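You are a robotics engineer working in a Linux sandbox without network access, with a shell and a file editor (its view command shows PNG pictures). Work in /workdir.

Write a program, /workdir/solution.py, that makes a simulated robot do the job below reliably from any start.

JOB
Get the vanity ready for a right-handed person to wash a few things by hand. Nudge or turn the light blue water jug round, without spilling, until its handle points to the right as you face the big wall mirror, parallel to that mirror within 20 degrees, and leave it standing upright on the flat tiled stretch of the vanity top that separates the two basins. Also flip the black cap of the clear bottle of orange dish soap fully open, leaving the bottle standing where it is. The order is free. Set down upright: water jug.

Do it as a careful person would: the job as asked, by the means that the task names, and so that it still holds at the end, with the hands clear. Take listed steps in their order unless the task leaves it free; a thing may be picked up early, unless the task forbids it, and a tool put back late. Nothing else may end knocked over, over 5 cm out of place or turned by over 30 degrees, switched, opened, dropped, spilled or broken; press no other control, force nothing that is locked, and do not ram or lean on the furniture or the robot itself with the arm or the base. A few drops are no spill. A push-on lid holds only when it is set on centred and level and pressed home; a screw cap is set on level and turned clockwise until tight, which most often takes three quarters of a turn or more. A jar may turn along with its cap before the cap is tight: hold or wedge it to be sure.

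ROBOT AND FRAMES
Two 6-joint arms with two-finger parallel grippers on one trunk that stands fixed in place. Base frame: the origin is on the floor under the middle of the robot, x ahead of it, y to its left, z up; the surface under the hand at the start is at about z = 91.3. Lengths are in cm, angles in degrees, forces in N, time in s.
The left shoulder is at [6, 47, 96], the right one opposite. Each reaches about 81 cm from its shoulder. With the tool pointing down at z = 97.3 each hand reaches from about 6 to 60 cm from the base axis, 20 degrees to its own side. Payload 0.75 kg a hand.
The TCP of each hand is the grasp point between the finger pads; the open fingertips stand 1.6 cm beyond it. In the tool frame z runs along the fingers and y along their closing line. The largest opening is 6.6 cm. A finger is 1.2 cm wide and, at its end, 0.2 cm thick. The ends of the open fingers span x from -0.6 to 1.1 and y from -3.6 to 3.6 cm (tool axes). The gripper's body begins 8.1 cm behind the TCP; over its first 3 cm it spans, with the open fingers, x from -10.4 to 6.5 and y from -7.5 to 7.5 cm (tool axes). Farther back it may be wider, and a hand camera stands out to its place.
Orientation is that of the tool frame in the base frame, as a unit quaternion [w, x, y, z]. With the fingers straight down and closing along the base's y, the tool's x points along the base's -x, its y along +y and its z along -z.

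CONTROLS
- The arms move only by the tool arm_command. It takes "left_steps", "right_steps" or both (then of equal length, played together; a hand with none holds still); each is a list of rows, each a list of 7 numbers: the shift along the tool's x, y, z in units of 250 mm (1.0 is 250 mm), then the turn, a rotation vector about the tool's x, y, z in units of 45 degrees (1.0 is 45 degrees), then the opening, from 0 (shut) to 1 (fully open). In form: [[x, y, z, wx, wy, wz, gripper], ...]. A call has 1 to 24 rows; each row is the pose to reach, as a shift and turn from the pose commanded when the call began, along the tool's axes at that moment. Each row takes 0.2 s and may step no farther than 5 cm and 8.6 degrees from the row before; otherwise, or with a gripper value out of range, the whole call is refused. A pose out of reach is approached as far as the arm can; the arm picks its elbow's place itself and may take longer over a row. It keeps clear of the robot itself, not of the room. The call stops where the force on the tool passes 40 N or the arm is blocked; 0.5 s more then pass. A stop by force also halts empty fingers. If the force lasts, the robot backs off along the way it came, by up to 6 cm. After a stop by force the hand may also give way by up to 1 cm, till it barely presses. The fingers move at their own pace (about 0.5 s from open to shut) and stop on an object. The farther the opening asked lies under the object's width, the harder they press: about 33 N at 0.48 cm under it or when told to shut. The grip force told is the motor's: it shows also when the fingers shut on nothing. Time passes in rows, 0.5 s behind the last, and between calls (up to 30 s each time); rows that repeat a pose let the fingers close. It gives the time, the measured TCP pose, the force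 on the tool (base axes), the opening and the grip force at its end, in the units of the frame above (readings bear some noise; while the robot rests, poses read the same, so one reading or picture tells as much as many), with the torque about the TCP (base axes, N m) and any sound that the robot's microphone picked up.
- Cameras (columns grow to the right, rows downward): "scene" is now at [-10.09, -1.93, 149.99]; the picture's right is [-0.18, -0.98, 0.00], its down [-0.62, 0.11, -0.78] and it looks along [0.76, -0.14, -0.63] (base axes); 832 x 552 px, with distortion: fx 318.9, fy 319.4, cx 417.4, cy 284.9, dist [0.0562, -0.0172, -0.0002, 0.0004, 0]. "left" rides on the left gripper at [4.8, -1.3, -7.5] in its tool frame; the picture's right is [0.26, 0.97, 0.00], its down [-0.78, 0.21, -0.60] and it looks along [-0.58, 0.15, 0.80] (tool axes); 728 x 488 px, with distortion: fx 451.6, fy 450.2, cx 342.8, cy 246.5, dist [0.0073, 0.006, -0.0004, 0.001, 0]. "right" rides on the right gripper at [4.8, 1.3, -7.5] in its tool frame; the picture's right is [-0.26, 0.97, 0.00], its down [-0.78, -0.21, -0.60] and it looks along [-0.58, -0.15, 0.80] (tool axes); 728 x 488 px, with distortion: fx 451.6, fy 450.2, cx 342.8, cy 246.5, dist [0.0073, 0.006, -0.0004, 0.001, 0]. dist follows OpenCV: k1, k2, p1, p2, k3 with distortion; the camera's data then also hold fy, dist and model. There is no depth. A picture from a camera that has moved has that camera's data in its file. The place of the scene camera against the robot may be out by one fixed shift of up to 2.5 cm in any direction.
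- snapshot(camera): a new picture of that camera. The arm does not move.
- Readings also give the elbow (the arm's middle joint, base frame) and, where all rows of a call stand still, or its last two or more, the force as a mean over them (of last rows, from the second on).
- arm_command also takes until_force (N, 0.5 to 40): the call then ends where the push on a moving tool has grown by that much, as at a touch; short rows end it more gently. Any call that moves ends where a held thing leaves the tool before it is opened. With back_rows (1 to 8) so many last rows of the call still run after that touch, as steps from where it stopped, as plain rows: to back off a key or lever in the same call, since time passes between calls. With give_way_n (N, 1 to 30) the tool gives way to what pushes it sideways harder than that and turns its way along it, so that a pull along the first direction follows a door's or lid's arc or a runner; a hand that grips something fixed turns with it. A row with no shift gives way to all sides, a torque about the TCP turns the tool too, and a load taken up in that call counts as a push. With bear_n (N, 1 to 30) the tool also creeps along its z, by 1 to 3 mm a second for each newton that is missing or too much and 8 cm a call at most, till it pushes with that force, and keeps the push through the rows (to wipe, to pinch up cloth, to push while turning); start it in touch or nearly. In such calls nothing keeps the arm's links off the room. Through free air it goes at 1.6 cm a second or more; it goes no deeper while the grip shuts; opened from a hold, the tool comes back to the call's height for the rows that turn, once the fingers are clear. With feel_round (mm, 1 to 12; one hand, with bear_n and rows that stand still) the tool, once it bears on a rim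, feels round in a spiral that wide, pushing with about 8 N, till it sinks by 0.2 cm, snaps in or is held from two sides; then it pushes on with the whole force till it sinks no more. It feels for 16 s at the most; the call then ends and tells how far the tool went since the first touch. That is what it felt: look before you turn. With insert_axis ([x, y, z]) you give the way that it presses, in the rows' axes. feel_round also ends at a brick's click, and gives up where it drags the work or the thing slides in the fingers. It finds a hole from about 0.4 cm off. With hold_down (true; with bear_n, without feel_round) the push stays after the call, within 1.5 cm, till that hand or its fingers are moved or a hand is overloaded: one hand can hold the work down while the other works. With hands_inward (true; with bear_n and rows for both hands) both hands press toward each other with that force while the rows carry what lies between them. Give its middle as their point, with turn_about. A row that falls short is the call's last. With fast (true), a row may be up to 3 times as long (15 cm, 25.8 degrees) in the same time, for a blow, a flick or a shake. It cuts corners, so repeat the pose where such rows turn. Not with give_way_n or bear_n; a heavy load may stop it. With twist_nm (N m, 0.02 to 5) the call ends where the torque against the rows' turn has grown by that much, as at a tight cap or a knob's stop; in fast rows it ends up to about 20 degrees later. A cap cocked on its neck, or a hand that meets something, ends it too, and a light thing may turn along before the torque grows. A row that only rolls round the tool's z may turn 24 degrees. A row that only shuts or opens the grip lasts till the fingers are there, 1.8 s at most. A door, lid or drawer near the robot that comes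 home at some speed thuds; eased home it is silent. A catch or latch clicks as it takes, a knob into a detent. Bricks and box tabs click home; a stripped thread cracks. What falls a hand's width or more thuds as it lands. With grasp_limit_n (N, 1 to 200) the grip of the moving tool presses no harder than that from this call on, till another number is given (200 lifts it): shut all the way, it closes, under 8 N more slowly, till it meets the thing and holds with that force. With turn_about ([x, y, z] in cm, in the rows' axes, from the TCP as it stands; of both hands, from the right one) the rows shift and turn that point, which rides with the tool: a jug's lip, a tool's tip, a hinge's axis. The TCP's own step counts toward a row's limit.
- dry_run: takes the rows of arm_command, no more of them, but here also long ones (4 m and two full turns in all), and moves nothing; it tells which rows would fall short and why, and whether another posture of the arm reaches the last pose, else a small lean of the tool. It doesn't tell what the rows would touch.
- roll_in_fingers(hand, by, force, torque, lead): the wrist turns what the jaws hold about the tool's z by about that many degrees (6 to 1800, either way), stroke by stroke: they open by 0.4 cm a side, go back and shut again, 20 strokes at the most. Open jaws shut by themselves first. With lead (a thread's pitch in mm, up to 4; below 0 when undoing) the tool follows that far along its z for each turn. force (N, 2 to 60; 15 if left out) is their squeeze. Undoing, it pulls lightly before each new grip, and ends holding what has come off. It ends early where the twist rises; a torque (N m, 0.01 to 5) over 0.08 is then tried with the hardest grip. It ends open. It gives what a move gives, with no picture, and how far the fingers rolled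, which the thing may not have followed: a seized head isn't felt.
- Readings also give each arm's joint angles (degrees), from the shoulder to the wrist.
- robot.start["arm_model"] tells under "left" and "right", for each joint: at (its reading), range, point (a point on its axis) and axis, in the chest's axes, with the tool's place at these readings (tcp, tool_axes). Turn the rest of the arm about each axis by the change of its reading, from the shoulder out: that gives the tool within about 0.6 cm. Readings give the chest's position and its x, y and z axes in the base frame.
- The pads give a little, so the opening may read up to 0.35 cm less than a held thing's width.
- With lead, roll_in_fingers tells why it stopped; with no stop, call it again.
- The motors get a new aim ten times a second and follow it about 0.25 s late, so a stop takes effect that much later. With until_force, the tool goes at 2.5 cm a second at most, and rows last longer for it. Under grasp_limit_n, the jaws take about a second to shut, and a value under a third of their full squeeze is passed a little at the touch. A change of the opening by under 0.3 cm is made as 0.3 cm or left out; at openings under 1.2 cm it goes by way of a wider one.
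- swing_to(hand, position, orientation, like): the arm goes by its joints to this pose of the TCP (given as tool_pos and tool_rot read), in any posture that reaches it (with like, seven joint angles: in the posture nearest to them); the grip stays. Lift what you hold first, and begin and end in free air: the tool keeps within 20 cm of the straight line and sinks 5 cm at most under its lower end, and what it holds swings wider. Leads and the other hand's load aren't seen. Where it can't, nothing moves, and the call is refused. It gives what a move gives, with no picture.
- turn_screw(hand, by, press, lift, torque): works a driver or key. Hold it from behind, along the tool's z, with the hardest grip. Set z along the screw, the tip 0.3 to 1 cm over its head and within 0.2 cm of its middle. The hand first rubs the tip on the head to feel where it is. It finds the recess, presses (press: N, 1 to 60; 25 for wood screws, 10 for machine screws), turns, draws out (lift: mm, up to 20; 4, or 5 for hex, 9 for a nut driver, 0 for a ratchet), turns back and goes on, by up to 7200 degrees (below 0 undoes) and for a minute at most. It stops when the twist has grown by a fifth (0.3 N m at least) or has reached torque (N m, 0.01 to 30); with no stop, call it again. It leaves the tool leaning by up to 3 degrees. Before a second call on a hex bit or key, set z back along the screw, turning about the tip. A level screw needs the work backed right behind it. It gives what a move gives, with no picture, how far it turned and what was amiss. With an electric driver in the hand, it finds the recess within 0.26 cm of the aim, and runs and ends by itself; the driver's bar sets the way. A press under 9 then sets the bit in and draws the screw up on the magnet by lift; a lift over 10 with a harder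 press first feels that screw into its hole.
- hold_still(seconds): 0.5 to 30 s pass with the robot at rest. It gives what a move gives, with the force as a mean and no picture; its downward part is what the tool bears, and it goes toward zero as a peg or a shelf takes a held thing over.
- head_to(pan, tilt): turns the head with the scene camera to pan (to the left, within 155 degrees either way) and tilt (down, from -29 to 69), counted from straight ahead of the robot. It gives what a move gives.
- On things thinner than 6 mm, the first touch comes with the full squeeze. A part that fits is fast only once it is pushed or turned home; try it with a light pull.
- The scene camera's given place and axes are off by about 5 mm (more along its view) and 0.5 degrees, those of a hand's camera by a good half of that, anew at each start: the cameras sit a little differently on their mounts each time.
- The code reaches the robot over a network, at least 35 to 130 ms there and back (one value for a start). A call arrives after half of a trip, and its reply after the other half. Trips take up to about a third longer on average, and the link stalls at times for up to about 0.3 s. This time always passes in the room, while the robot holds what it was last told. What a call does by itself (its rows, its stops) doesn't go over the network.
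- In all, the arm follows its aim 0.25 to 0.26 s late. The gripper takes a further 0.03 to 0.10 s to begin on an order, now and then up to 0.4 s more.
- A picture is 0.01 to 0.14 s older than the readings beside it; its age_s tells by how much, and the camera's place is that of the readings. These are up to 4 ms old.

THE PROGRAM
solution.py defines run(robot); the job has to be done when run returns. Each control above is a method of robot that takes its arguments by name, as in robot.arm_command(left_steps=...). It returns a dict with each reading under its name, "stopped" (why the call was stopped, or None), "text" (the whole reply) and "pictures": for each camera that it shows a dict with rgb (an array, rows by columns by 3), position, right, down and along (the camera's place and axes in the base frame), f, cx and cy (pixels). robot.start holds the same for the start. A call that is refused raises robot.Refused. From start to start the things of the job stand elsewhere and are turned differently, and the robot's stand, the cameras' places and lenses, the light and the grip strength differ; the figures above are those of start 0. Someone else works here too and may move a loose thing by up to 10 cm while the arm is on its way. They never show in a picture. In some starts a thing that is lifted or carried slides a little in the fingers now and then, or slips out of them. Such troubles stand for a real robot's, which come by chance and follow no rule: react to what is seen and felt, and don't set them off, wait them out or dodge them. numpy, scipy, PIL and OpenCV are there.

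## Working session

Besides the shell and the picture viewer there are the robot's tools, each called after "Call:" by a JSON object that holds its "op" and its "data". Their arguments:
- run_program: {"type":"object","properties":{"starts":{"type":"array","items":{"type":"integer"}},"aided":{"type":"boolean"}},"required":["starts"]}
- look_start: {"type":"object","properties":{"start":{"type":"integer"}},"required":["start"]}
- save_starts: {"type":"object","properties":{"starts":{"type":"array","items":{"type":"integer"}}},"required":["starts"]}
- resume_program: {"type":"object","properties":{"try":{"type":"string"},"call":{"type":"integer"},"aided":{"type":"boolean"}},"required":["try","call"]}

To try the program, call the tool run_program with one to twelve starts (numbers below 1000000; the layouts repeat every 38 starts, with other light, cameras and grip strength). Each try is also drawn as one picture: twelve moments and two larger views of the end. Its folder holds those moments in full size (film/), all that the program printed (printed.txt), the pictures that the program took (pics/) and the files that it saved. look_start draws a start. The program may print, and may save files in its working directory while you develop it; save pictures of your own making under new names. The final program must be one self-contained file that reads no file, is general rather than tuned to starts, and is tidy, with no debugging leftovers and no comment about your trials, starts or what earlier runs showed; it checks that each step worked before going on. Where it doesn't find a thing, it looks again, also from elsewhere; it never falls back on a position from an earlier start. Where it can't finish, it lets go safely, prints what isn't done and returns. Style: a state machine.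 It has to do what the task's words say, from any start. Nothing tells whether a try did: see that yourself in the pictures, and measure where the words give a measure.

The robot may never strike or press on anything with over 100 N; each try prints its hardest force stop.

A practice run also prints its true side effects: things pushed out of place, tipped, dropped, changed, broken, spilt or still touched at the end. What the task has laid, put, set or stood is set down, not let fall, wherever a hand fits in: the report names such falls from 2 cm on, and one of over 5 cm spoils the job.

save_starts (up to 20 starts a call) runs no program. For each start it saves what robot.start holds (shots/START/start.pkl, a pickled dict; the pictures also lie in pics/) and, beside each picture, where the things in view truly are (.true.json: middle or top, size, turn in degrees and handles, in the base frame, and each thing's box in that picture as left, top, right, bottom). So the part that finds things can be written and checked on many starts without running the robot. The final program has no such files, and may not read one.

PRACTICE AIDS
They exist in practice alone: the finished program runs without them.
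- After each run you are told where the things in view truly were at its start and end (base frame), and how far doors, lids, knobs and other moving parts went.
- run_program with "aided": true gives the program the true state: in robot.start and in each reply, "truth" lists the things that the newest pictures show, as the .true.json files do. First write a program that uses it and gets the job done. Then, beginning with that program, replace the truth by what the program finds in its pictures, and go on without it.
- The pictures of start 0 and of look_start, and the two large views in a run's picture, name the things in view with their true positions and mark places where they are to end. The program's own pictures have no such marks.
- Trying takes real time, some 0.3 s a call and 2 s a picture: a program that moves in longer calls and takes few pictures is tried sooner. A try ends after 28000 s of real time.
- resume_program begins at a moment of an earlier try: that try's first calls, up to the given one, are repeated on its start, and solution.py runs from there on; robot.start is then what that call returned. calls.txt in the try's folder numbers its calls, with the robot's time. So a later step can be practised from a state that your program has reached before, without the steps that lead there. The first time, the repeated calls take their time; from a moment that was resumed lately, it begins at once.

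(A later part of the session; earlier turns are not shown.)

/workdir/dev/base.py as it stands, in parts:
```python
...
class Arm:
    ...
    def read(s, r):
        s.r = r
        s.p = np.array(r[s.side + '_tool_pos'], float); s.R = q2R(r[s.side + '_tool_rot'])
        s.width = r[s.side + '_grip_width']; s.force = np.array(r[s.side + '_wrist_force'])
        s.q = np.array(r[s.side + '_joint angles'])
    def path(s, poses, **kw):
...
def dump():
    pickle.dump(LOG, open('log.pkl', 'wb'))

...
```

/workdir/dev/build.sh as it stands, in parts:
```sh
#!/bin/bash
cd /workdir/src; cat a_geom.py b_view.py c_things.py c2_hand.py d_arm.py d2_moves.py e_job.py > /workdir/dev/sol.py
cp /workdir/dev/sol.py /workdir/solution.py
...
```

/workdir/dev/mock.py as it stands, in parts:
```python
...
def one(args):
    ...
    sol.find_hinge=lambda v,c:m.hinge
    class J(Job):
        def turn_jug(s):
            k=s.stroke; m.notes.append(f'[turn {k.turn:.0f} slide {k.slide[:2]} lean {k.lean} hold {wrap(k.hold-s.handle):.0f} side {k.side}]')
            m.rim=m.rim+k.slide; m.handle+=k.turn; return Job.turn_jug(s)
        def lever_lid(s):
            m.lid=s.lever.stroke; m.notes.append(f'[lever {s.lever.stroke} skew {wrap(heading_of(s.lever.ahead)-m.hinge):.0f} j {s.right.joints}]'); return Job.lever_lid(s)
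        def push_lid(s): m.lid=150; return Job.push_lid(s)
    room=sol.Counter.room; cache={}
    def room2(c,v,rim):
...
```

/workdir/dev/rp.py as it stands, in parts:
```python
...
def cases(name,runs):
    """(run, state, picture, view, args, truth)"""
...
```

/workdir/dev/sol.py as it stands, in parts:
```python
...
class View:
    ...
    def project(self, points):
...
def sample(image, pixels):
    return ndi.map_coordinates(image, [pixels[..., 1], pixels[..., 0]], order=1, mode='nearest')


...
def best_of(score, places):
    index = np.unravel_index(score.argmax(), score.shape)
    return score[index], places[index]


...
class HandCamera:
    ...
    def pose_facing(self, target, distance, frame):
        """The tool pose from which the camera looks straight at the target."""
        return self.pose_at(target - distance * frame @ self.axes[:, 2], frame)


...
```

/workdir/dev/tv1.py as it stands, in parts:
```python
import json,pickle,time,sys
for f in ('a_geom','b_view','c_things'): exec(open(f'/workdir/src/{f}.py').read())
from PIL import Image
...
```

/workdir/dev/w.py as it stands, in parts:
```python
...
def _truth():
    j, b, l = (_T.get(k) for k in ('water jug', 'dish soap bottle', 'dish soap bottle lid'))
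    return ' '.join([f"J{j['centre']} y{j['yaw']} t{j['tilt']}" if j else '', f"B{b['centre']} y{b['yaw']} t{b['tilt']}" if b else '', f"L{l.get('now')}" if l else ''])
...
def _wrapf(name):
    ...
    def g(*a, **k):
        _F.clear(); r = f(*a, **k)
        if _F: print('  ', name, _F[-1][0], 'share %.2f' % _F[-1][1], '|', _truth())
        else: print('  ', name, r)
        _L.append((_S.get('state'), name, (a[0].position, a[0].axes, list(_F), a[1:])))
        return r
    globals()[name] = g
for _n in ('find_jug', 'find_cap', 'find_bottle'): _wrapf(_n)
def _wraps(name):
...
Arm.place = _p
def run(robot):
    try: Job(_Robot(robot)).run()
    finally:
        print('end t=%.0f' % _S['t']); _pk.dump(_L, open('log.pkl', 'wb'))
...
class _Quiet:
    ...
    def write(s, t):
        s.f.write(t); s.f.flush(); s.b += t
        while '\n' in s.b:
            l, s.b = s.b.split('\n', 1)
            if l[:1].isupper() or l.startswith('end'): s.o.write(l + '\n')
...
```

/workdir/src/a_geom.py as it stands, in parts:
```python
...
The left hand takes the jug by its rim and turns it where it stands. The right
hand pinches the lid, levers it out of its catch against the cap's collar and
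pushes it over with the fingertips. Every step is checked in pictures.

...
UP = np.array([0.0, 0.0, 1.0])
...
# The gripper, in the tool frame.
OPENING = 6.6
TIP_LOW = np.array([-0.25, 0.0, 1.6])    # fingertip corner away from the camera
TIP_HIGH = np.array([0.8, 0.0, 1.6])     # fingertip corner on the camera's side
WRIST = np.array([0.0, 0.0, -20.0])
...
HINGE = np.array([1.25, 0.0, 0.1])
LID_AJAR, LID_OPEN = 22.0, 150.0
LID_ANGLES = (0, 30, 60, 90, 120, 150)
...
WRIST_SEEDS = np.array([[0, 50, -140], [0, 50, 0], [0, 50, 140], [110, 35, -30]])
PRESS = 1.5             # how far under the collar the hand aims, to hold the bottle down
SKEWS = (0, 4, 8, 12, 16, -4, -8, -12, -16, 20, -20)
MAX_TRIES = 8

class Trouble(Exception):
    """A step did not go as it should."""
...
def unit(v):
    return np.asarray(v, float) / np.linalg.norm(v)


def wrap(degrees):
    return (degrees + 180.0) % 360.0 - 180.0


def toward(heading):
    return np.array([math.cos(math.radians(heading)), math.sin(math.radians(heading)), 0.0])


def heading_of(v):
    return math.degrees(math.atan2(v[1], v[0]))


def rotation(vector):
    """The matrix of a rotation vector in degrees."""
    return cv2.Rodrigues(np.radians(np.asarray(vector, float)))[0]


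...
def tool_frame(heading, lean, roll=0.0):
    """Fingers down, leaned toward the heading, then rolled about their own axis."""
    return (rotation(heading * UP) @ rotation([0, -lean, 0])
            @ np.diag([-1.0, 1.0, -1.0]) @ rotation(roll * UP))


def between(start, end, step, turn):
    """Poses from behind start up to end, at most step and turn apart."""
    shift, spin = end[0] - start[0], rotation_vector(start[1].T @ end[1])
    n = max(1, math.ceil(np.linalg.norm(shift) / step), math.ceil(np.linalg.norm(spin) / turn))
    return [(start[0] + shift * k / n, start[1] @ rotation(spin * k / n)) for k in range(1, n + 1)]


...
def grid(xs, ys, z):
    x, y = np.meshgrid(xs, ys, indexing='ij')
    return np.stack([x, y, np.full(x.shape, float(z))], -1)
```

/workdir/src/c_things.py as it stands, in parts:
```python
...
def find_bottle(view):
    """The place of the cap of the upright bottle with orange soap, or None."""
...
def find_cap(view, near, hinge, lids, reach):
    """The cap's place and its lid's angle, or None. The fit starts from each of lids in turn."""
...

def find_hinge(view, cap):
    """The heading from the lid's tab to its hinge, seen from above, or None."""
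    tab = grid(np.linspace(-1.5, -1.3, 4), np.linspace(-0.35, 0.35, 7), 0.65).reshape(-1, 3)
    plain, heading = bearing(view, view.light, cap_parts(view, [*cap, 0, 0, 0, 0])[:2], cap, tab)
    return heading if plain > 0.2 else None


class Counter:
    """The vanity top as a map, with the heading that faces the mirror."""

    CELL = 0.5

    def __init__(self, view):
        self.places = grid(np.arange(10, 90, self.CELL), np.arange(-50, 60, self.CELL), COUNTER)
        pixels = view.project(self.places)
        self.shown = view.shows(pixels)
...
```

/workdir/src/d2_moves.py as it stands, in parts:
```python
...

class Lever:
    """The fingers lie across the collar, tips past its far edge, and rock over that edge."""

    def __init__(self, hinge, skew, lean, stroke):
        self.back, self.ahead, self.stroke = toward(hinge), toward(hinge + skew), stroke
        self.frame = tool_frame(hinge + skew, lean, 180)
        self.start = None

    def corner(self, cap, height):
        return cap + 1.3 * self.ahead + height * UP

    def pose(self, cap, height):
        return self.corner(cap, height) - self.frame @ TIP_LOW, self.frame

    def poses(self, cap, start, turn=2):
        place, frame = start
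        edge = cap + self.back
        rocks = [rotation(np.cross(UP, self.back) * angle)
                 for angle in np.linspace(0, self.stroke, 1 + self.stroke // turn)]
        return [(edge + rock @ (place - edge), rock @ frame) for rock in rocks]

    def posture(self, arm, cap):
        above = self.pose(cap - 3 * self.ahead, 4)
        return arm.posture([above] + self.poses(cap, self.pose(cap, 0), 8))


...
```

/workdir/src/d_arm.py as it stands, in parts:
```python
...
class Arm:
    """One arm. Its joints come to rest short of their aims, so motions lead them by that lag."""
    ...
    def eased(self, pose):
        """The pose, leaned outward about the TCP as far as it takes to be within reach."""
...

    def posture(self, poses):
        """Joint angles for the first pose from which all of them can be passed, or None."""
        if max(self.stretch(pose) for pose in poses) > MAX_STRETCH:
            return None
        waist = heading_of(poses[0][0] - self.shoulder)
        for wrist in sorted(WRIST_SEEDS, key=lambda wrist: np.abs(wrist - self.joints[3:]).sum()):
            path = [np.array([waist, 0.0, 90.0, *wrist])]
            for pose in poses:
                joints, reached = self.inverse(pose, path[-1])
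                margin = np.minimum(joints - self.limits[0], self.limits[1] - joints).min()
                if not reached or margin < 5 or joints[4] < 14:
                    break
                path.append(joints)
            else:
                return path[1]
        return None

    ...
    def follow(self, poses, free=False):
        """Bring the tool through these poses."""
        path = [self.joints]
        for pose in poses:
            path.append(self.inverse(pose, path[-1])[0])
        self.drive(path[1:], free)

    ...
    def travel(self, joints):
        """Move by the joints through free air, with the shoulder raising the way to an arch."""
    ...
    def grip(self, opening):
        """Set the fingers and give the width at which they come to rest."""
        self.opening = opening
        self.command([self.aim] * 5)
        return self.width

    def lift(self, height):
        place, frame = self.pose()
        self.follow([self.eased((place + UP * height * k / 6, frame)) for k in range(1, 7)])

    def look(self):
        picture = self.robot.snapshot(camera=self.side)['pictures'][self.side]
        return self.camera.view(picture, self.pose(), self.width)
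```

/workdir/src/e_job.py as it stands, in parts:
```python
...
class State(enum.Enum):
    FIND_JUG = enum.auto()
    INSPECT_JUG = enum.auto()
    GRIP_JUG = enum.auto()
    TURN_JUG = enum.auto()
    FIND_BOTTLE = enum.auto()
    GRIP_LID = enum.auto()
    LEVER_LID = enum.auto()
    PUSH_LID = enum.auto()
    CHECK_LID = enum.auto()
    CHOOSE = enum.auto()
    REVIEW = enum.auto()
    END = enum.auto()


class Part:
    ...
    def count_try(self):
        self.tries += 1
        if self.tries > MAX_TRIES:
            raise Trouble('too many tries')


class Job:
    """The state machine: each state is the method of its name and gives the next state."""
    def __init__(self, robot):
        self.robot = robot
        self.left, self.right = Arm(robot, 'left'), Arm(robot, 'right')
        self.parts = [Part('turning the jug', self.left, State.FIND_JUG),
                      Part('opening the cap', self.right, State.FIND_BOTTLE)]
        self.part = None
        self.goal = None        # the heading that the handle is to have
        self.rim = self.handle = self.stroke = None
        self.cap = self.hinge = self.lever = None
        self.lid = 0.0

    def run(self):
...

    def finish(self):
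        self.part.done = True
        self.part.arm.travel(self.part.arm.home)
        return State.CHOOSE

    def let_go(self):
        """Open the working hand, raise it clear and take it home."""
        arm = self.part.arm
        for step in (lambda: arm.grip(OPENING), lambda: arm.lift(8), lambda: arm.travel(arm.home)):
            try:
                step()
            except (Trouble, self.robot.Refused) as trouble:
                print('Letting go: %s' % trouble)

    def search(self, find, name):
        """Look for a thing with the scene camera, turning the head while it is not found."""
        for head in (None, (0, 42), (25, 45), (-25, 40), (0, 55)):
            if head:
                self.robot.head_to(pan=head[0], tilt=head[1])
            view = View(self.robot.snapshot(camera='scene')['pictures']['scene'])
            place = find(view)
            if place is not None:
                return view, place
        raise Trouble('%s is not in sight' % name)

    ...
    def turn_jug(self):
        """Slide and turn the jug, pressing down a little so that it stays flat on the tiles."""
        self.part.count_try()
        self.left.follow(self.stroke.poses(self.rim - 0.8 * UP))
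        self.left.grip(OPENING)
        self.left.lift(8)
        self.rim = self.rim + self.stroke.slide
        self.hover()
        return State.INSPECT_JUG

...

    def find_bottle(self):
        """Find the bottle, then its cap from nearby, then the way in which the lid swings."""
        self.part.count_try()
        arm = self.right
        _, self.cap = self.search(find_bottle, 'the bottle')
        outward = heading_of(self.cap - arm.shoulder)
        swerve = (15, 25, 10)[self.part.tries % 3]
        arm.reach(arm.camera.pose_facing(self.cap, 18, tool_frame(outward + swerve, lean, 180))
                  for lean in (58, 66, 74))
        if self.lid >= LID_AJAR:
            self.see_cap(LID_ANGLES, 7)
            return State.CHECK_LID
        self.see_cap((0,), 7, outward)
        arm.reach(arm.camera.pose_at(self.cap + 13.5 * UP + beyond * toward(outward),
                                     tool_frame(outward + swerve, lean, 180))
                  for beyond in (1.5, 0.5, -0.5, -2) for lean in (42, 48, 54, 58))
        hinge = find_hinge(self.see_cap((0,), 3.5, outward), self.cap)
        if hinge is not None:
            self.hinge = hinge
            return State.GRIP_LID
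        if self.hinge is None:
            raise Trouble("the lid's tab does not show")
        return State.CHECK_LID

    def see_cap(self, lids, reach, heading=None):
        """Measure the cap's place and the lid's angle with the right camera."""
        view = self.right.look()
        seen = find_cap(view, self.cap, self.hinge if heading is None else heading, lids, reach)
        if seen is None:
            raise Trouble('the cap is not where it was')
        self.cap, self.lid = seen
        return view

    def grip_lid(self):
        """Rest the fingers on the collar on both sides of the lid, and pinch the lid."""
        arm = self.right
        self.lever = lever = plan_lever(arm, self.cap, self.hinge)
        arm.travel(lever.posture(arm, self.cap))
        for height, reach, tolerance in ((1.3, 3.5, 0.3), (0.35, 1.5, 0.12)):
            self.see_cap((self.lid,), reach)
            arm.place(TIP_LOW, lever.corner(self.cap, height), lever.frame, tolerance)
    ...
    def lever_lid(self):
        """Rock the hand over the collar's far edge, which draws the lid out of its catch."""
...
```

View /workdir/view/a.png

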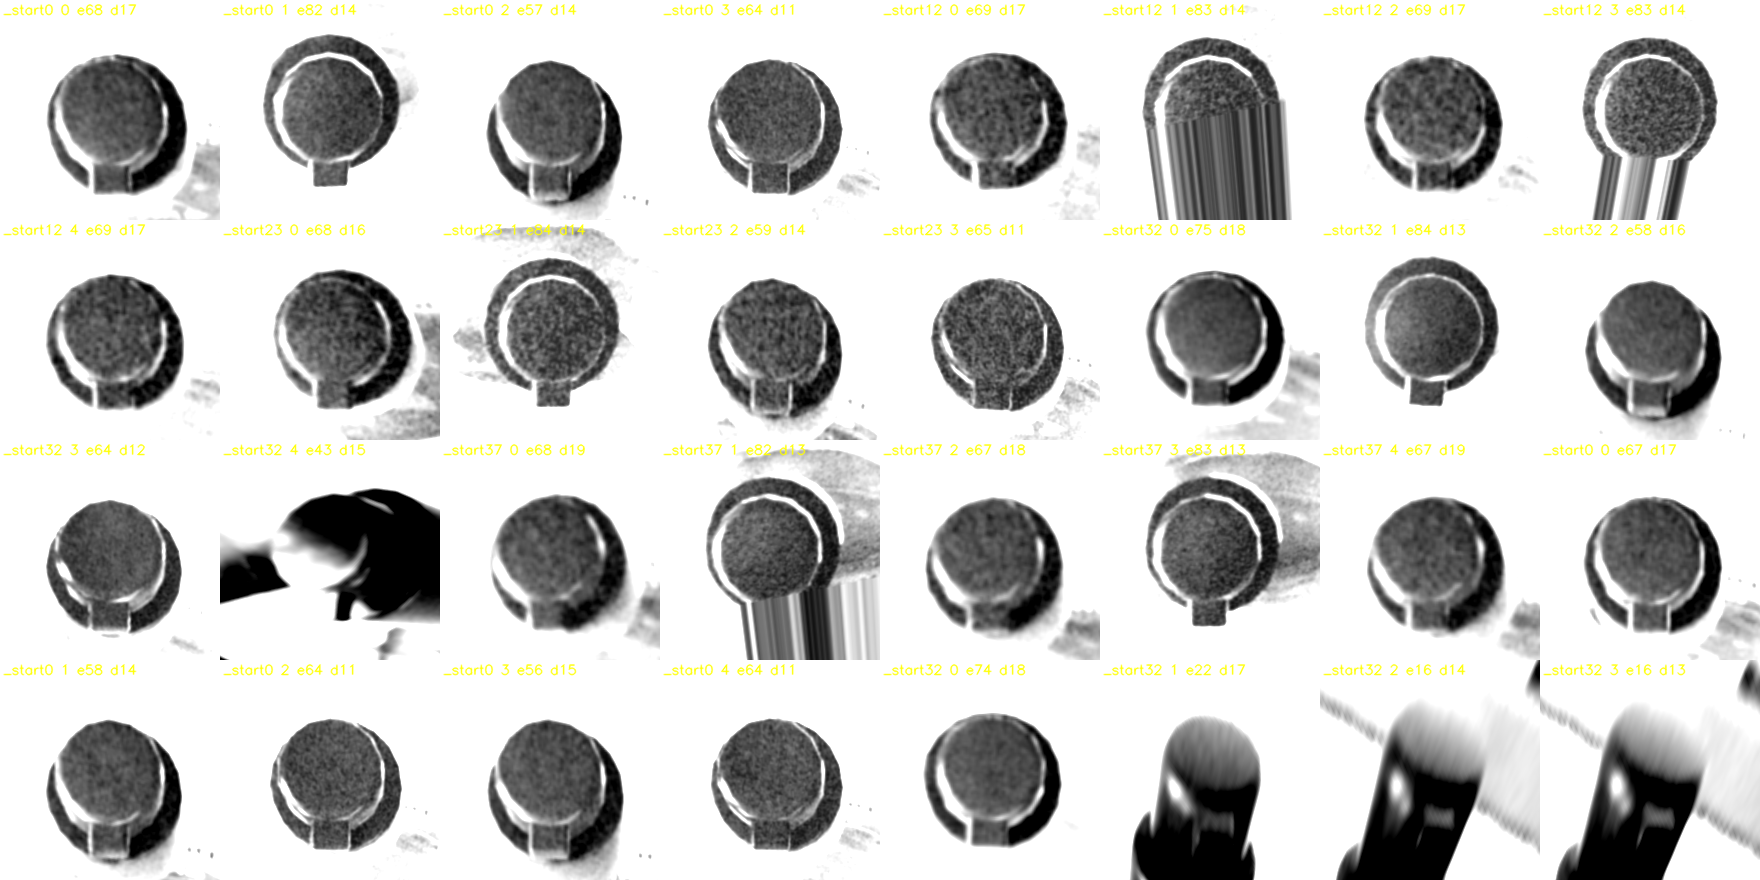

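```bash
cd /workdir/dev; cat > tv12.py <<'E'
from rp import *
import os
if not os.path.exists('/tmp/all.pkl'):
    C=[]
    for run in ['016','017_start12','017_start23','017_start32','017_start37','019','020']:
        cs=list(cases('find_cap',[run]))
        L=pickle.load(open(glob.glob(f'/workdir/runs/{run}*/log.pkl')[0],'rb')); fits=[r[2] for s,n,r in L if n=='find_cap']
        for i,(c,f) in enumerate(zip(cs,fits)):
            if i<12 and f and c[6]['dish soap bottle lid']['now']<1: C.append((c[0],i,None,c[4],f[0][0],c[6]['dish soap bottle']['yaw']+90))
    pickle.dump(C,open('/tmp/all.pkl','wb'))
C=pickle.load(open('/tmp/all.pkl','rb'))
def score(v,cap):
    H=np.arange(-180.,180,1)
    lines=grid(np.linspace(-1.36,-1.08,10),[s*(.41+d) for s in(-1,1) for d in(-.13,0,.13)],.6)
    val=np.array([sample(v.light,v.project(cap+lines@rotation(h*UP).T)).mean(0).reshape(2,3) for h in H])
    ridge=val[...,1]-np.maximum(val[...,0],val[...,2])
    ridge=ndi.maximum_filter1d(ridge,3,axis=0,mode='wrap')
    s=np.sqrt(np.clip(ridge+.02,0,.3).prod(1))
    k=s.argmax(); far=np.abs(wrap(H-H[k]))>12
    return H[k],s[k],s[far].max(),ridge[k]
for n,i,_,v,x,h in C:
    d=v.position-x[:3]; e=np.degrees(np.arcsin(unit(d)[2]))
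    if 50<e<80:
        r=score(v,x[:3]); print(n,i,'e%.0f d%.0f'%(e,np.linalg.norm(d)),'err %.0f'%wrap(r[0]-h),'%.3f %.3f'%r[1:3],r[3])
E
python3 tv12.py
```

```text
016_start0 0 e68 d17 err -1 0.206 0.024 [0.12 0.56]
016_start0 2 e57 d14 err -1 0.264 0.075 [0.21 0.31]
016_start0 3 e64 d11 err -2 0.300 0.040 [0.33 0.35]
017_start12 0 e69 d17 err 3 0.210 0.030 [0.13 0.81]
017_start12 2 e69 d17 err 2 0.168 0.052 [0.07 0.43]
017_start12 4 e69 d17 err 8 0.086 0.044 [0.04 0.11]
017_start12 6 e69 d17 err 3 0.227 0.068 [0.15 0.47]
017_start12 8 e69 d17 err 20 0.060 0.000 [0.03 0.05]
017_start12 10 e69 d17 err 2 0.127 0.038 [0.03 0.43]
017_start23 0 e68 d16 err 3 0.129 0.081 [0.05 0.24]
017_start23 2 e59 d14 err 0 0.300 0.080 [0.43 0.29]
017_start23 3 e65 d11 err 1 0.219 0.046 [0.17 0.24]
017_start32 0 e75 d18 err -3 0.073 0.000 [-0.    0.47]
017_start32 2 e58 d16 err -2 0.239 0.048 [0.17 0.41]
017_start32 3 e64 d12 err -1 0.260 0.044 [0.2 0.3]
017_start32 5 e56 d16 err -1 0.167 0.036 [0.07 0.33]
017_start32 6 e63 d11 err -1 0.300 0.044 [0.46 0.36]
017_start32 8 e57 d16 err 0 0.105 0.038 [0.02 0.57]
017_start32 9 e63 d11 err -1 0.300 0.050 [0.41 0.41]
017_start32 11 e57 d16 err 2 0.129 0.045 [0.04 0.36]
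017_start37 0 e68 d19 err 1 0.116 0.038 [0.02 0.34]
017_start37 2 e67 d18 err 19 0.032 0.023 [-0.    0.05]
017_start37 4 e67 d19 err -4 0.180 0.052 [0.09 0.31]
017_start37 6 e68 d19 err 21 0.051 0.033 [0.04 0.02]
017_start37 8 e67 d18 err -3 0.139 0.048 [0.04 0.37]
017_start37 10 e67 d19 err 23 0.040 0.024 [0.02 0.02]
019_start0 0 e67 d17 err -2 0.300 0.023 [0.4  0.44]
019_start0 1 e58 d14 err -2 0.247 0.040 [0.18 0.36]
019_start0 2 e64 d11 err 0 0.293 0.034 [0.27 0.31]
019_start0 3 e56 d15 err -2 0.201 0.049 [0.11 0.31]
019_start0 4 e64 d11 err 2 0.142 0.038 [0.07 0.22]
019_start0 5 e58 d15 err -3 0.203 0.031 [0.12 0.31]
019_start0 6 e64 d11 err -2 0.290 0.039 [0.26 0.38]
019_start0 7 e57 d15 err -1 0.153 0.029 [0.06 0.25]
019_start0 8 e64 d11 err 2 0.114 0.031 [0.05 0.17]
019_start0 9 e57 d15 err -2 0.187 0.034 [0.1  0.36]
019_start0 10 e63 d11 err -3 0.280 0.045 [0.24 0.29]
019_start0 11 e56 d15 err -2 0.146 0.035 [0.05 0.32]
020_start32 0 e74 d18 err 26 0.024 0.000 [0.01 0.  ]
```

```bash
cd /workdir; python3 - <<'E'
def sub(path, a, b, new):
    s=open(path).read(); i=s.index(a); j=s.index(b,i) if b else len(s)
    open(path,'w').write(s[:i]+new+s[j:])
def rep(path, a, b):
    s=open(path).read(); assert s.count(a)==1,(path,a,s.count(a)); open(path,'w').write(s.replace(a,b))
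A,C,D,M,J=('/workdir/src/'+n for n in('a_geom.py','c_things.py','d_arm.py','d2_moves.py','e_job.py'))
rep(A,"""hand pinches the lid, levers it out of its catch against the cap's collar and
pushes it over with the fingertips. Every step is checked in pictures.""",
"""hand slips a fingertip between the cap's collar and the lid's tab, twists the
lid out of its catch and pushes it over. Every step is checked in pictures.""")
rep(A,"OPENING = 6.6\n","OPENING = 6.6\nHALF_OPEN = 3.2\n")
rep(A,"LID_AJAR, LID_OPEN = 22.0, 150.0","LID_AJAR, LID_OPEN = 15.0, 150.0")
sub(A,"PRESS = 1.5","MAX_TRIES","")
sub(C,"def find_hinge","class Counter",'''def find_hinge(view, cap):
    """The heading from the shut lid's tab to its hinge, told by the tab's two glossy edges, or None."""
    headings = np.arange(-180.0, 180.0)
    lines = grid(np.linspace(-1.36, -1.08, 10), np.outer((-1, 1), (0.28, 0.41, 0.54)).ravel(), 0.6)
    pixels = view.project(np.array([lines @ rotation(h * UP).T for h in headings]) + cap)
    inner, edge, outer = sample(view.light, pixels).mean(1).reshape(-1, 2, 3).T
    gloss = ndi.maximum_filter1d(edge - np.maximum(inner, outer), 3, mode='wrap')
    plain, heading = best_of(np.sqrt(np.clip(gloss + 0.02, 0, 0.4).prod(0)), headings)
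    return heading if plain > 0.09 else None


''')
sub(D,"    def lift(self","    def look",'''    def retreat(self):
        """Draw the fingers back along themselves and up."""
        place, frame = self.pose()
        self.follow([self.eased((place + k * 0.7 * (UP - frame[:, 2]), frame)) for k in range(1, 7)])

''')
sub(M,"class Lever:",None,'''class TipMove:
    """A move of the lower fingertip, held flat and pointing at the lid's hinge, more or less."""

    LEANS = SKEWS = ()
    TIP = None      # the point of the tool that the move guides

    def __init__(self, hinge, lid, skew, lean):
        self.lid, self.back, self.ahead = lid, toward(hinge), toward(hinge + skew)
        self.frame = tool_frame(hinge + skew, lean, 90)

    @classmethod
    def plan(cls, arm, cap, hinge, lid):
        """The first such move that the arm can make, and the joint angles to begin it with."""
        for lean, skew in itertools.product(cls.LEANS, cls.SKEWS):
            move = cls(hinge, lid, skew, lean)
            poses = move.poses(cap)
            waiting = poses[0][0] - 3 * move.ahead + 2 * UP, move.frame
            joints = arm.posture([waiting] + poses[::4] + poses[-1:], 20)
            if joints is not None:
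                return move, joints
        raise Trouble('the lid is out of reach')

    def pose(self, tip, twist=0):
        frame = self.frame @ rotation(twist * UP)
        return tip - frame @ self.TIP, frame

    def through(self, poses, step):
        return poses[:1] + [pose for a, b in zip(poses, poses[1:]) for pose in between(a, b, step, 5)]


class Pry(TipMove):
    """The tip goes into the gap under the tab and twists there, with one edge on the collar.

    It is pushed a little too far and then lowered: should it meet the tab's front,
    the bottle leans away and swings back as soon as the tip is level with the gap.
    """

    LEANS, SKEWS = (89, 85), (4, 8, 12, 0, 16, -4, 20, -10, 25, -20)
    TIP = TIP_LOW - [0, HALF_OPEN / 2 + 0.2, 0]

    def poses(self, cap):
        left = np.cross(UP, self.ahead)
        edge = cap + (-1.3 * self.back @ left - 0.62) * left
        return self.through([self.pose(edge + along * self.ahead + height * UP, twist)
                             for along, height, twist in ((-2.1, 0.38, 0), (-0.7, 0.38, 0),
                                                          (-0.7, -0.35, 0), (-0.7, -0.35, 60),
                                                          (-0.6, 0.7, 60), (-2.6, 0.9, 60))], 0.15)


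class Push(TipMove):
    """The tip goes in under the raised lid and round its hinge, a little past its stop."""

    LEANS, SKEWS = (72, 76, 68), (15, 20, 25, 30, 35, -20, -30, -40)
    TIP = (TIP_LOW + TIP_HIGH) / 2 - [0, HALF_OPEN / 2 + 0.1, 0]

    def poses(self, cap):
        hinge = cap + HINGE[0] * self.back + HINGE[2] * UP
        arc = [hinge + 1.85 * rotation(np.cross(UP, self.back) * angle) @ -self.back
               for angle in np.linspace(max(12, self.lid - 45), LID_OPEN + 10, 12)]
        front = cap - 2.4 * self.ahead + (arc[0] - cap)[2] * UP
        away = arc[-1] + 1.5 * UP - 0.7 * self.ahead
        return self.through([self.pose(tip) for tip in [front, *arc, away]], 0.35)
''')
rep(D,'''    def posture(self, poses):
        """Joint angles for the first pose from which all of them can be passed, or None."""''','''    def posture(self, poses, bend=14):
        """Joint angles for the first pose from which all can be passed with a bent wrist, or None."""''')
rep(D,"joints[4] < 14","joints[4] < bend")
rep(J,"    GRIP_LID = enum.auto()\n    LEVER_LID = enum.auto()\n","    FIND_TAB = enum.auto()\n    PRY_LID = enum.auto()\n")
rep(J,"""        self.cap = self.hinge = self.lever = None
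        self.lid = 0.0
""","""        self.cap = self.hinge = None
        self.lid = 0.0
        self.pried = self.pushed = False
""")
sub(J,"    def finish(self)","    def search",'''    def finish(self):
        self.part.done = True
        self.part.arm.go_home()
        return State.CHOOSE

    def let_go(self):
        """Release what the working hand holds, draw it clear and take it home."""
        arm = self.part.arm
        for step in (arm.release, arm.retreat, arm.go_home):
            try:
                step()
            except (Trouble, self.robot.Refused) as trouble:
                print('Letting go: %s' % trouble)

''')
rep(D,"    def retreat(self):",'''    def release(self):
        if self.opening == 0:
            self.grip(OPENING)

    def go_home(self):
        self.opening = OPENING
        self.travel(self.home)

    def retreat(self):''')
rep(J,"""        self.left.grip(OPENING)
        self.left.lift(8)
""","""        self.left.release()
        self.left.retreat()
""")
sub(J,"    def find_bottle(self)","def run(robot)",'''    def find_bottle(self):
        """Find the bottle, and then its cap from nearby."""
        self.part.count_try()
        _, self.cap = self.search(find_bottle, 'the bottle')
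        if not self.pried:
            self.hinge = heading_of(self.cap - self.right.shoulder)
        self.face_cap(18, (15, 25, 35), (62, 70, 78))
        self.see_cap(LID_ANGLES if self.pried else (0,), 7)
        return State.CHECK_LID if self.pried else State.FIND_TAB

    def face_cap(self, distance, swerves, leans):
        """Hold the right camera in front of the cap, swerved from the way that its lid swings."""
        arm = self.right
        arm.opening = OPENING
        arm.reach(arm.camera.pose_facing(self.cap, distance, tool_frame(self.hinge + swerve, lean, 180))
                  for swerve in swerves for lean in leans)

    def see_cap(self, lids, reach):
        """Measure the cap's place and the lid's angle with the right camera."""
        view = self.right.look()
        seen = find_cap(view, self.cap, self.hinge, lids, reach)
        if seen is None:
            raise Trouble('the cap is not where it was')
        self.cap, self.lid = seen
        return view

    def find_tab(self):
        """Measure the way in which the lid swings, from more than one side if need be."""
        for swerve in (20, 35, 5, -15):
            self.face_cap(13.5, swerve + np.arange(0, 31, 5), (66, 72))
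            hinge = find_hinge(self.see_cap((0,), 3.5), self.cap)
            if hinge is not None:
                self.hinge = hinge
                return State.PRY_LID
        raise Trouble("the lid's tab does not show")

    def move_tip(self, kind):
        """Line the fingertip up with the cap by sight, and make a move of this kind."""
        self.part.count_try()
        arm, lid = self.right, self.lid
        move, joints = kind.plan(arm, self.cap, self.hinge, lid)
        arm.opening = HALF_OPEN
        arm.travel(joints)
        for short, reach, tolerance in ((0.7, 3.5, 0.3), (0.0, 1.5, 0.13)):
            self.see_cap((lid,), reach)
            place, frame = move.poses(self.cap)[0]
            arm.place(move.TIP, place + frame @ move.TIP - short * move.ahead, frame, tolerance)
        self.pried, self.pushed = True, kind is Push
        arm.follow(move.poses(self.cap)[1:])
        arm.retreat()
        return State.CHECK_LID

    def pry_lid(self):
        """Twist the lid out of its catch."""
        return self.move_tip(Pry)

    def push_lid(self):
        """Sweep the lid round to its stop."""
        return self.move_tip(Push)

    def check_lid(self):
        """Measure the lid's angle from the side, and choose what it needs next."""
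        self.face_cap(16, (50, 40, 30, -45), (86, 80))
        self.see_cap(LID_ANGLES, 3.5)
        print('The lid stands at %.0f degrees' % self.lid)
        if self.pushed and self.lid > LID_OPEN - 7:
            return self.finish()
        return State.FIND_TAB if self.lid < LID_AJAR else State.PUSH_LID


''')
E
cat > dev/x3.py <<'E'

# ---- experiment: the cap alone
_init=Job.__init__
def _i(s,r): _init(s,r); s.parts=s.parts[1:]
Job.__init__=_i; Job.review=lambda s: State.END
_follow=Arm.follow
def _f(s,poses,free=False):
    _follow(s,poses,free)
    if len(poses)>12: print('   moved',len(poses),_truth()[-44:])
Arm.follow=_f
E
python3 - <<'E'
p='/workdir/dev/w.py'; s=open(p).read()
s=s.replace("        if _F: print('  ', name, _F[-1][0], 'share %.2f' % _F[-1][1], '|', _truth())","""        if _F:
            b = max(_F, key=lambda f: (f[1] - .35) * f[2])
            print('  ', name, b[0], 'share %.2f' % b[1], [(round(f[0][6]), round((f[1] - .35) * f[2])) for f in _F] if len(_F) > 1 else '', '|', _truth())""")
s=s.replace("for _n in ('find_jug', 'find_cap', 'find_bottle')","for _n in ('find_jug', 'find_cap', 'find_bottle', 'find_hinge')")
open(p,'w').write(s)
p='/workdir/dev/mock.py'; s=open(p).read()
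s=s.replace("""        def lever_lid(s):
            m.lid=s.lever.stroke; m.notes.append(f'[lever {s.lever.stroke} skew {wrap(heading_of(s.lever.ahead)-m.hinge):.0f} j {s.right.joints}]'); return Job.lever_lid(s)
        def push_lid(s): m.lid=150; return Job.push_lid(s)
""","""        def move_tip(s,kind):
            mv,j=kind.plan(s.right,s.cap,s.hinge,s.lid); m.notes.append(f'[{kind.__name__} skew {wrap(heading_of(mv.ahead)-m.hinge):.0f} j {j[3:]}]')
            r=Job.move_tip(s,kind); m.lid=30 if kind is Pry else 150; return r
""")
s=s.replace("    class J(Job):\n","    class J(Job):\n        def __init__(s,r):\n            Job.__init__(s,r)\n            if len(args)>2: s.parts[0].done=True; s.goal=m.handle\n")
open(p,'w').write(s)
E
bash dev/build.sh w.py x3.py; cd dev; OMP_NUM_THREADS=1 python3 mock.py "[(n,(0,0),(0,0)) for n in (0,1,2,12,14,23,24)]+[(12,(0,0),d,h) for d,h in (((8,3),0),((0,10),0),((-12,0),0),((0,-15),0),((0,0),-25),((0,0),25))]"
```

```text
(0, (0, 0), (0, 0)) 2s rows 248 [Pry skew 4 j [136.1  29.  -50.3]] [Push skew 15 j [73.4 37.1  7.1]] low {'find_tab': 2.0} []
(1, (0, 0), (0, 0)) 2s rows 255 [Pry skew 4 j [121.6  35.5 -37.7]] [Push skew 15 j [72.7 45.4  6.4]] low {'find_tab': 1.8} []
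(2, (0, 0), (0, 0)) 3s rows 256 [Pry skew 4 j [123.6  35.8 -39.9]] [Push skew 15 j [74.6 45.2  3.6]] low {'find_tab': 1.8} []
(12, (0, 0), (0, 0)) 2s rows 253 [Pry skew 4 j [131.4  29.2 -45.7]] [Push skew 15 j [71.1 38.4  9.9]] low {'find_tab': 2.1} []
(14, (0, 0), (0, 0)) 2s rows 241 [Pry skew 4 j [113.9  42.3 -31.7]] [Push skew 15 j [73.2 52.5  4. ]] low {'find_tab': 1.6} []
(23, (0, 0), (0, 0)) 2s rows 255 [Pry skew 4 j [152.7  23.9 -64.9]] [Push skew 15 j [70.7 29.4 12.1]] low {'find_tab': 1.6} []
(24, (0, 0), (0, 0)) 2s rows 251 [Pry skew 4 j [114.5  43.7 -33.1]] [Push skew 15 j [74.9 53.2  0.8]] low {'find_tab': 1.8} []
(12, (0, 0), (8, 3), 0) 2s rows 263 [Pry skew 4 j [125.3  24.2 -38.2]] [Push skew 15 j [61.6 38.7 22.3]] low {'find_tab': 2.1} []
(12, (0, 0), (0, 10), 0) 3s rows 261 [Pry skew 8 j [143.6  22.5 -56.1]] [Push skew 15 j [62.1 26.  22.7]] low {'find_tab': 2.1} []
(12, (0, 0), (-12, 0), 0) 2s rows 248 [Pry skew 4 j [141.6  26.4 -55. ]] [Push skew 15 j [73.4 35.7  7.4]] low {'find_tab': 2.2} []
(12, (0, 0), (0, -15), 0) 2s rows 250 [Pry skew 4 j [108.   49.2 -27.5]] [Push skew 15 j [73.2 59.4  2.4]] low {'find_tab': 2.1} []
(12, (0, 0), (0, 0), -25) 3s rows 362 [Pry skew 4 j [-129.9   29.9 -135.7]] [Push skew 30 j [65.5 23.5 19.2]] low {'find_tab': 2.1} []
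(12, (0, 0), (0, 0), 25) 2s rows 241 [Pry skew 4 j [ 98.4  60.4 -18.3]] [Push skew 15 j [71.  72.5  6. ]] low {'find_tab': 2.1} []
```

Call:
{"op": "run_program", "data": {"starts": [0,37,23,14], "aided": true}}

```text
start 0: the program ran to its end; ended at 92 s after 42 calls; force stops 0; side effects: none; picture: runs/021_start0/film.png
truly, at the start (base frame, cm): water jug middle [43.4, 22.8, 98.3], turned 104.0 degrees; dish soap bottle lid middle [57.7, -26.2, 110.7], turned to -0.0 degrees (shut 0.0, open 150.0); grey cleaning cloth middle [32.9, 38.7, 92.6], its own corners [[22.5, 30.3, 86.7], [47.0, 33.9, 93.3], [46.7, 41.8, 89.5], [21.3, 46.4, 87.4]], 36% lying open; dish soap bottle middle [57.8, -26.2, 100.8], turned -62.0 degrees; window side drain stopper middle [48.5, 56.5, 80.1], slid to 0.0 (shut 0.0, open 0.8); doorway side drain stopper middle [48.5, -58.0, 80.1], slid to 0.0 (shut 0.0, open 0.8); measuring tub lid middle [32.4, -88.8, 111.8], turned -60.0 degrees; doorway side hot tap middle [68.8, -47.1, 95.9], turned to 0.0 degrees (shut 0.0, open 80.0); window side cold tap middle [68.8, 47.4, 95.9], turned to 0.0 degrees (shut 0.0, open 80.0); measuring tub middle [32.4, -88.8, 101.3], turned -60.0 degrees
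truly, at the end (base frame, cm): water jug middle [43.4, 22.8, 98.3], turned 104.0 degrees; dish soap bottle lid middle [60.0, -25.0, 110.8], turned to 150.0 degrees (shut 0.0, open 150.0); grey cleaning cloth middle [32.9, 38.7, 92.6], its own corners [[22.5, 30.3, 86.7], [47.0, 33.9, 93.3], [46.7, 41.8, 89.5], [21.3, 46.4, 87.4]], 36% lying open; dish soap bottle middle [57.8, -26.2, 100.8], turned -62.0 degrees; window side drain stopper middle [48.5, 56.5, 80.1], slid to 0.0 (shut 0.0, open 0.8); doorway side drain stopper middle [48.5, -58.0, 80.1], slid to 0.0 (shut 0.0, open 0.8); measuring tub lid middle [32.4, -88.8, 111.8], turned -60.0 degrees; window side cold tap middle [68.8, 47.4, 95.9], turned to 0.0 degrees (shut 0.0, open 80.0); doorway side hot tap middle [68.8, -47.1, 95.9], turned to 0.0 degrees (shut 0.0, open 80.0); measuring tub middle [32.4, -88.8, 101.3], turned -60.0 degrees
truly, parts that move: dish soap bottle lid turns from 0 (shut) to 150 (open) degrees: -0 at the start, -0 to 150 on the way, 150 at the end; window side drain stopper slides from 0 (shut) to 8 (open) mm: 0 at the start, 0 to 0 on the way, 0 at the end; doorway side drain stopper slides from 0 (shut) to 8 (open) mm: 0 at the start, 0 to 0 on the way, 0 at the end; doorway side hot tap turns from 0 (shut) to 80 (open) degrees: 0 at the start, 0 to 0 on the way, 0 at the end; window side cold tap turns from 0 (shut) to 80 (open) degrees: 0 at the start, 0 to 0 on the way, 0 at the end; doorway side cold tap turns from 0 (shut) to 80 (open) degrees: 0 at the start, 0 to 0 on the way, 0 at the end
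The lid stands at 106 degrees
The lid stands at 152 degrees
Done: opening the cap
end t=92

start 37: the program ran to its end; ended at 89 s after 41 calls; force stops 0; side effects: none; picture: runs/021_start37/film.png
truly, at the start (base frame, cm): water jug middle [57.8, 24.0, 98.3], turned 76.0 degrees; dish soap bottle lid middle [62.7, -26.2, 110.7], turned to -0.0 degrees (shut 0.0, open 150.0); grey cleaning cloth middle [37.9, 38.7, 92.6], its own corners [[27.5, 30.3, 86.7], [52.0, 33.9, 93.3], [51.7, 41.8, 89.5], [26.3, 46.4, 87.4]], 36% lying open; dish soap bottle middle [62.8, -26.2, 100.8], turned -62.0 degrees; window side drain stopper middle [53.5, 56.5, 80.1], slid to 0.0 (shut 0.0, open 0.8); doorway side drain stopper middle [53.5, -58.0, 80.1], slid to 0.0 (shut 0.0, open 0.8)
truly, at the end (base frame, cm): water jug middle [57.8, 24.0, 98.3], turned 76.0 degrees; dish soap bottle lid middle [65.0, -25.0, 110.8], turned to 150.0 degrees (shut 0.0, open 150.0); grey cleaning cloth middle [37.9, 38.7, 92.6], its own corners [[27.5, 30.3, 86.7], [52.0, 33.9, 93.3], [51.7, 41.8, 89.5], [26.3, 46.4, 87.4]], 36% lying open; dish soap bottle middle [62.8, -26.2, 100.8], turned -62.0 degrees; window side drain stopper middle [53.5, 56.5, 80.1], slid to 0.0 (shut 0.0, open 0.8); doorway side drain stopper middle [53.5, -58.0, 80.1], slid to 0.0 (shut 0.0, open 0.8)
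truly, parts that move: dish soap bottle lid turns from 0 (shut) to 150 (open) degrees: -0 at the start, -0 to 150 on the way, 150 at the end; window side drain stopper slides from 0 (shut) to 8 (open) mm: 0 at the start, 0 to 0 on the way, 0 at the end; doorway side drain stopper slides from 0 (shut) to 8 (open) mm: 0 at the start, 0 to 0 on the way, 0 at the end; doorway side hot tap turns from 0 (shut) to 80 (open) degrees: 0 at the start, 0 to 0 on the way, 0 at the end; doorway side drain lift rod slides from 0 (shut) to 24 (open) mm: -0 at the start, -0 to -0 on the way, -0 at the end; doorway side cold tap turns from 0 (shut) to 80 (open) degrees: 0 at the start, 0 to 0 on the way, 0 at the end
The lid stands at 47 degrees
The lid stands at 150 degrees
Done: opening the cap
end t=89

start 23: the program ran to its end; ended at 80 s after 31 calls; force stops 0; side effects: none; picture: runs/021_start23/film.png
truly, at the start (base frame, cm): water jug middle [35.2, 21.4, 98.3], turned -22.0 degrees; dish soap bottle lid middle [57.7, -21.2, 110.7], turned to -0.0 degrees (shut 0.0, open 150.0); grey cleaning cloth middle [32.9, 43.7, 92.6], its own corners [[22.5, 35.3, 86.7], [47.0, 38.9, 93.3], [46.7, 46.8, 89.5], [21.3, 51.4, 87.4]], 36% lying open; measuring tub middle [32.4, -83.8, 101.3], turned -60.0 degrees; doorway side drain stopper middle [48.5, -53.0, 80.1], slid to 0.0 (shut 0.0, open 0.8); dish soap bottle middle [57.8, -21.2, 100.8], turned -62.0 degrees; window side drain stopper middle [48.5, 61.5, 80.1], slid to 0.0 (shut 0.0, open 0.8); window side cold tap middle [68.8, 52.4, 95.9], turned to 0.0 degrees (shut 0.0, open 80.0); doorway side hot tap middle [68.8, -42.1, 95.9], turned to 0.0 degrees (shut 0.0, open 80.0)
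truly, at the end (base frame, cm): water jug middle [35.2, 21.4, 98.3], turned -22.0 degrees; dish soap bottle lid middle [59.9, -20.1, 110.8], turned to 150.0 degrees (shut 0.0, open 150.0); grey cleaning cloth middle [32.9, 43.7, 92.6], its own corners [[22.5, 35.3, 86.7], [47.0, 38.9, 93.3], [46.7, 46.8, 89.5], [21.3, 51.4, 87.4]], 36% lying open; measuring tub middle [32.4, -83.8, 101.3], turned -60.0 degrees; doorway side drain stopper middle [48.5, -53.0, 80.1], slid to 0.0 (shut 0.0, open 0.8); dish soap bottle middle [57.7, -21.2, 100.8], turned -64.0 degrees; window side drain stopper middle [48.5, 61.5, 80.1], slid to 0.0 (shut 0.0, open 0.8); window side cold tap middle [68.8, 52.4, 95.9], turned to 0.0 degrees (shut 0.0, open 80.0); doorway side hot tap middle [68.8, -42.1, 95.9], turned to 0.0 degrees (shut 0.0, open 80.0)
truly, parts that move: dish soap bottle lid turns from 0 (shut) to 150 (open) degrees: -0 at the start, -0 to 150 on the way, 150 at the end; doorway side drain stopper slides from 0 (shut) to 8 (open) mm: 0 at the start, 0 to 0 on the way, 0 at the end; window side drain stopper slides from 0 (shut) to 8 (open) mm: 0 at the start, 0 to 0 on the way, 0 at the end; window side cold tap turns from 0 (shut) to 80 (open) degrees: 0 at the start, 0 to 0 on the way, 0 at the end; doorway side hot tap turns from 0 (shut) to 80 (open) degrees: 0 at the start, 0 to 0 on the way, 0 at the end; doorway side cold tap turns from 0 (shut) to 80 (open) degrees: 0 at the start, 0 to 0 on the way, 0 at the end
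The lid stands at 69 degrees
The lid stands at 153 degrees
Done: opening the cap
end t=80

start 14: the program ran to its end; ended at 75 s after 28 calls; force stops 0; side effects: none; picture: runs/021_start14/film.png
truly, at the start (base frame, cm): water jug middle [36.3, 10.1, 98.3], turned 135.0 degrees; dish soap bottle lid middle [62.7, -36.2, 110.7], turned to -0.0 degrees (shut 0.0, open 150.0); grey cleaning cloth middle [37.9, 28.7, 92.6], its own corners [[27.5, 20.3, 86.7], [52.0, 23.9, 93.3], [51.7, 31.8, 89.5], [26.3, 36.4, 87.4]], 36% lying open; dish soap bottle middle [62.8, -36.2, 100.8], turned -62.0 degrees; orange cleaning cloth middle [47.7, -15.1, 94.5], its own corners [[44.4, -28.4, 91.6], [59.2, -16.1, 91.6], [53.4, -6.1, 91.6], [34.4, -10.0, 91.6]], 57% lying open; window side drain stopper middle [53.5, 46.5, 80.1], slid to 0.0 (shut 0.0, open 0.8)
truly, at the end (base frame, cm): water jug middle [36.3, 10.1, 98.3], turned 135.0 degrees; dish soap bottle lid middle [65.0, -35.0, 110.8], turned to 150.0 degrees (shut 0.0, open 150.0); grey cleaning cloth middle [37.9, 28.7, 92.6], its own corners [[27.5, 20.3, 86.7], [52.0, 23.9, 93.3], [51.7, 31.8, 89.5], [26.3, 36.4, 87.4]], 36% lying open; dish soap bottle middle [62.8, -36.2, 100.8], turned -63.0 degrees; orange cleaning cloth middle [47.7, -15.1, 94.5], its own corners [[44.4, -28.4, 91.6], [59.2, -16.1, 91.6], [53.4, -6.1, 91.6], [34.4, -10.0, 91.6]], 57% lying open; window side drain stopper middle [53.5, 46.5, 80.1], slid to 0.0 (shut 0.0, open 0.8)
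truly, parts that move: dish soap bottle lid turns from 0 (shut) to 150 (open) degrees: -0 at the start, -0 to 150 on the way, 150 at the end; window side drain stopper slides from 0 (shut) to 8 (open) mm: 0 at the start, 0 to 0 on the way, 0 at the end; doorway side hot tap turns from 0 (shut) to 80 (open) degrees: 0 at the start, 0 to 0 on the way, 0 at the end; doorway side drain lift rod slides from 0 (shut) to 24 (open) mm: -0 at the start, -0 to -0 on the way, -0 at the end; doorway side drain stopper slides from 0 (shut) to 8 (open) mm: 0 at the start, 0 to 0 on the way, 0 at the end; doorway side cold tap turns from 0 (shut) to 80 (open) degrees: 0 at the start, 0 to 0 on the way, 0 at the end
The lid stands at 86 degrees
The lid stands at 155 degrees
Done: opening the cap
end t=75
```

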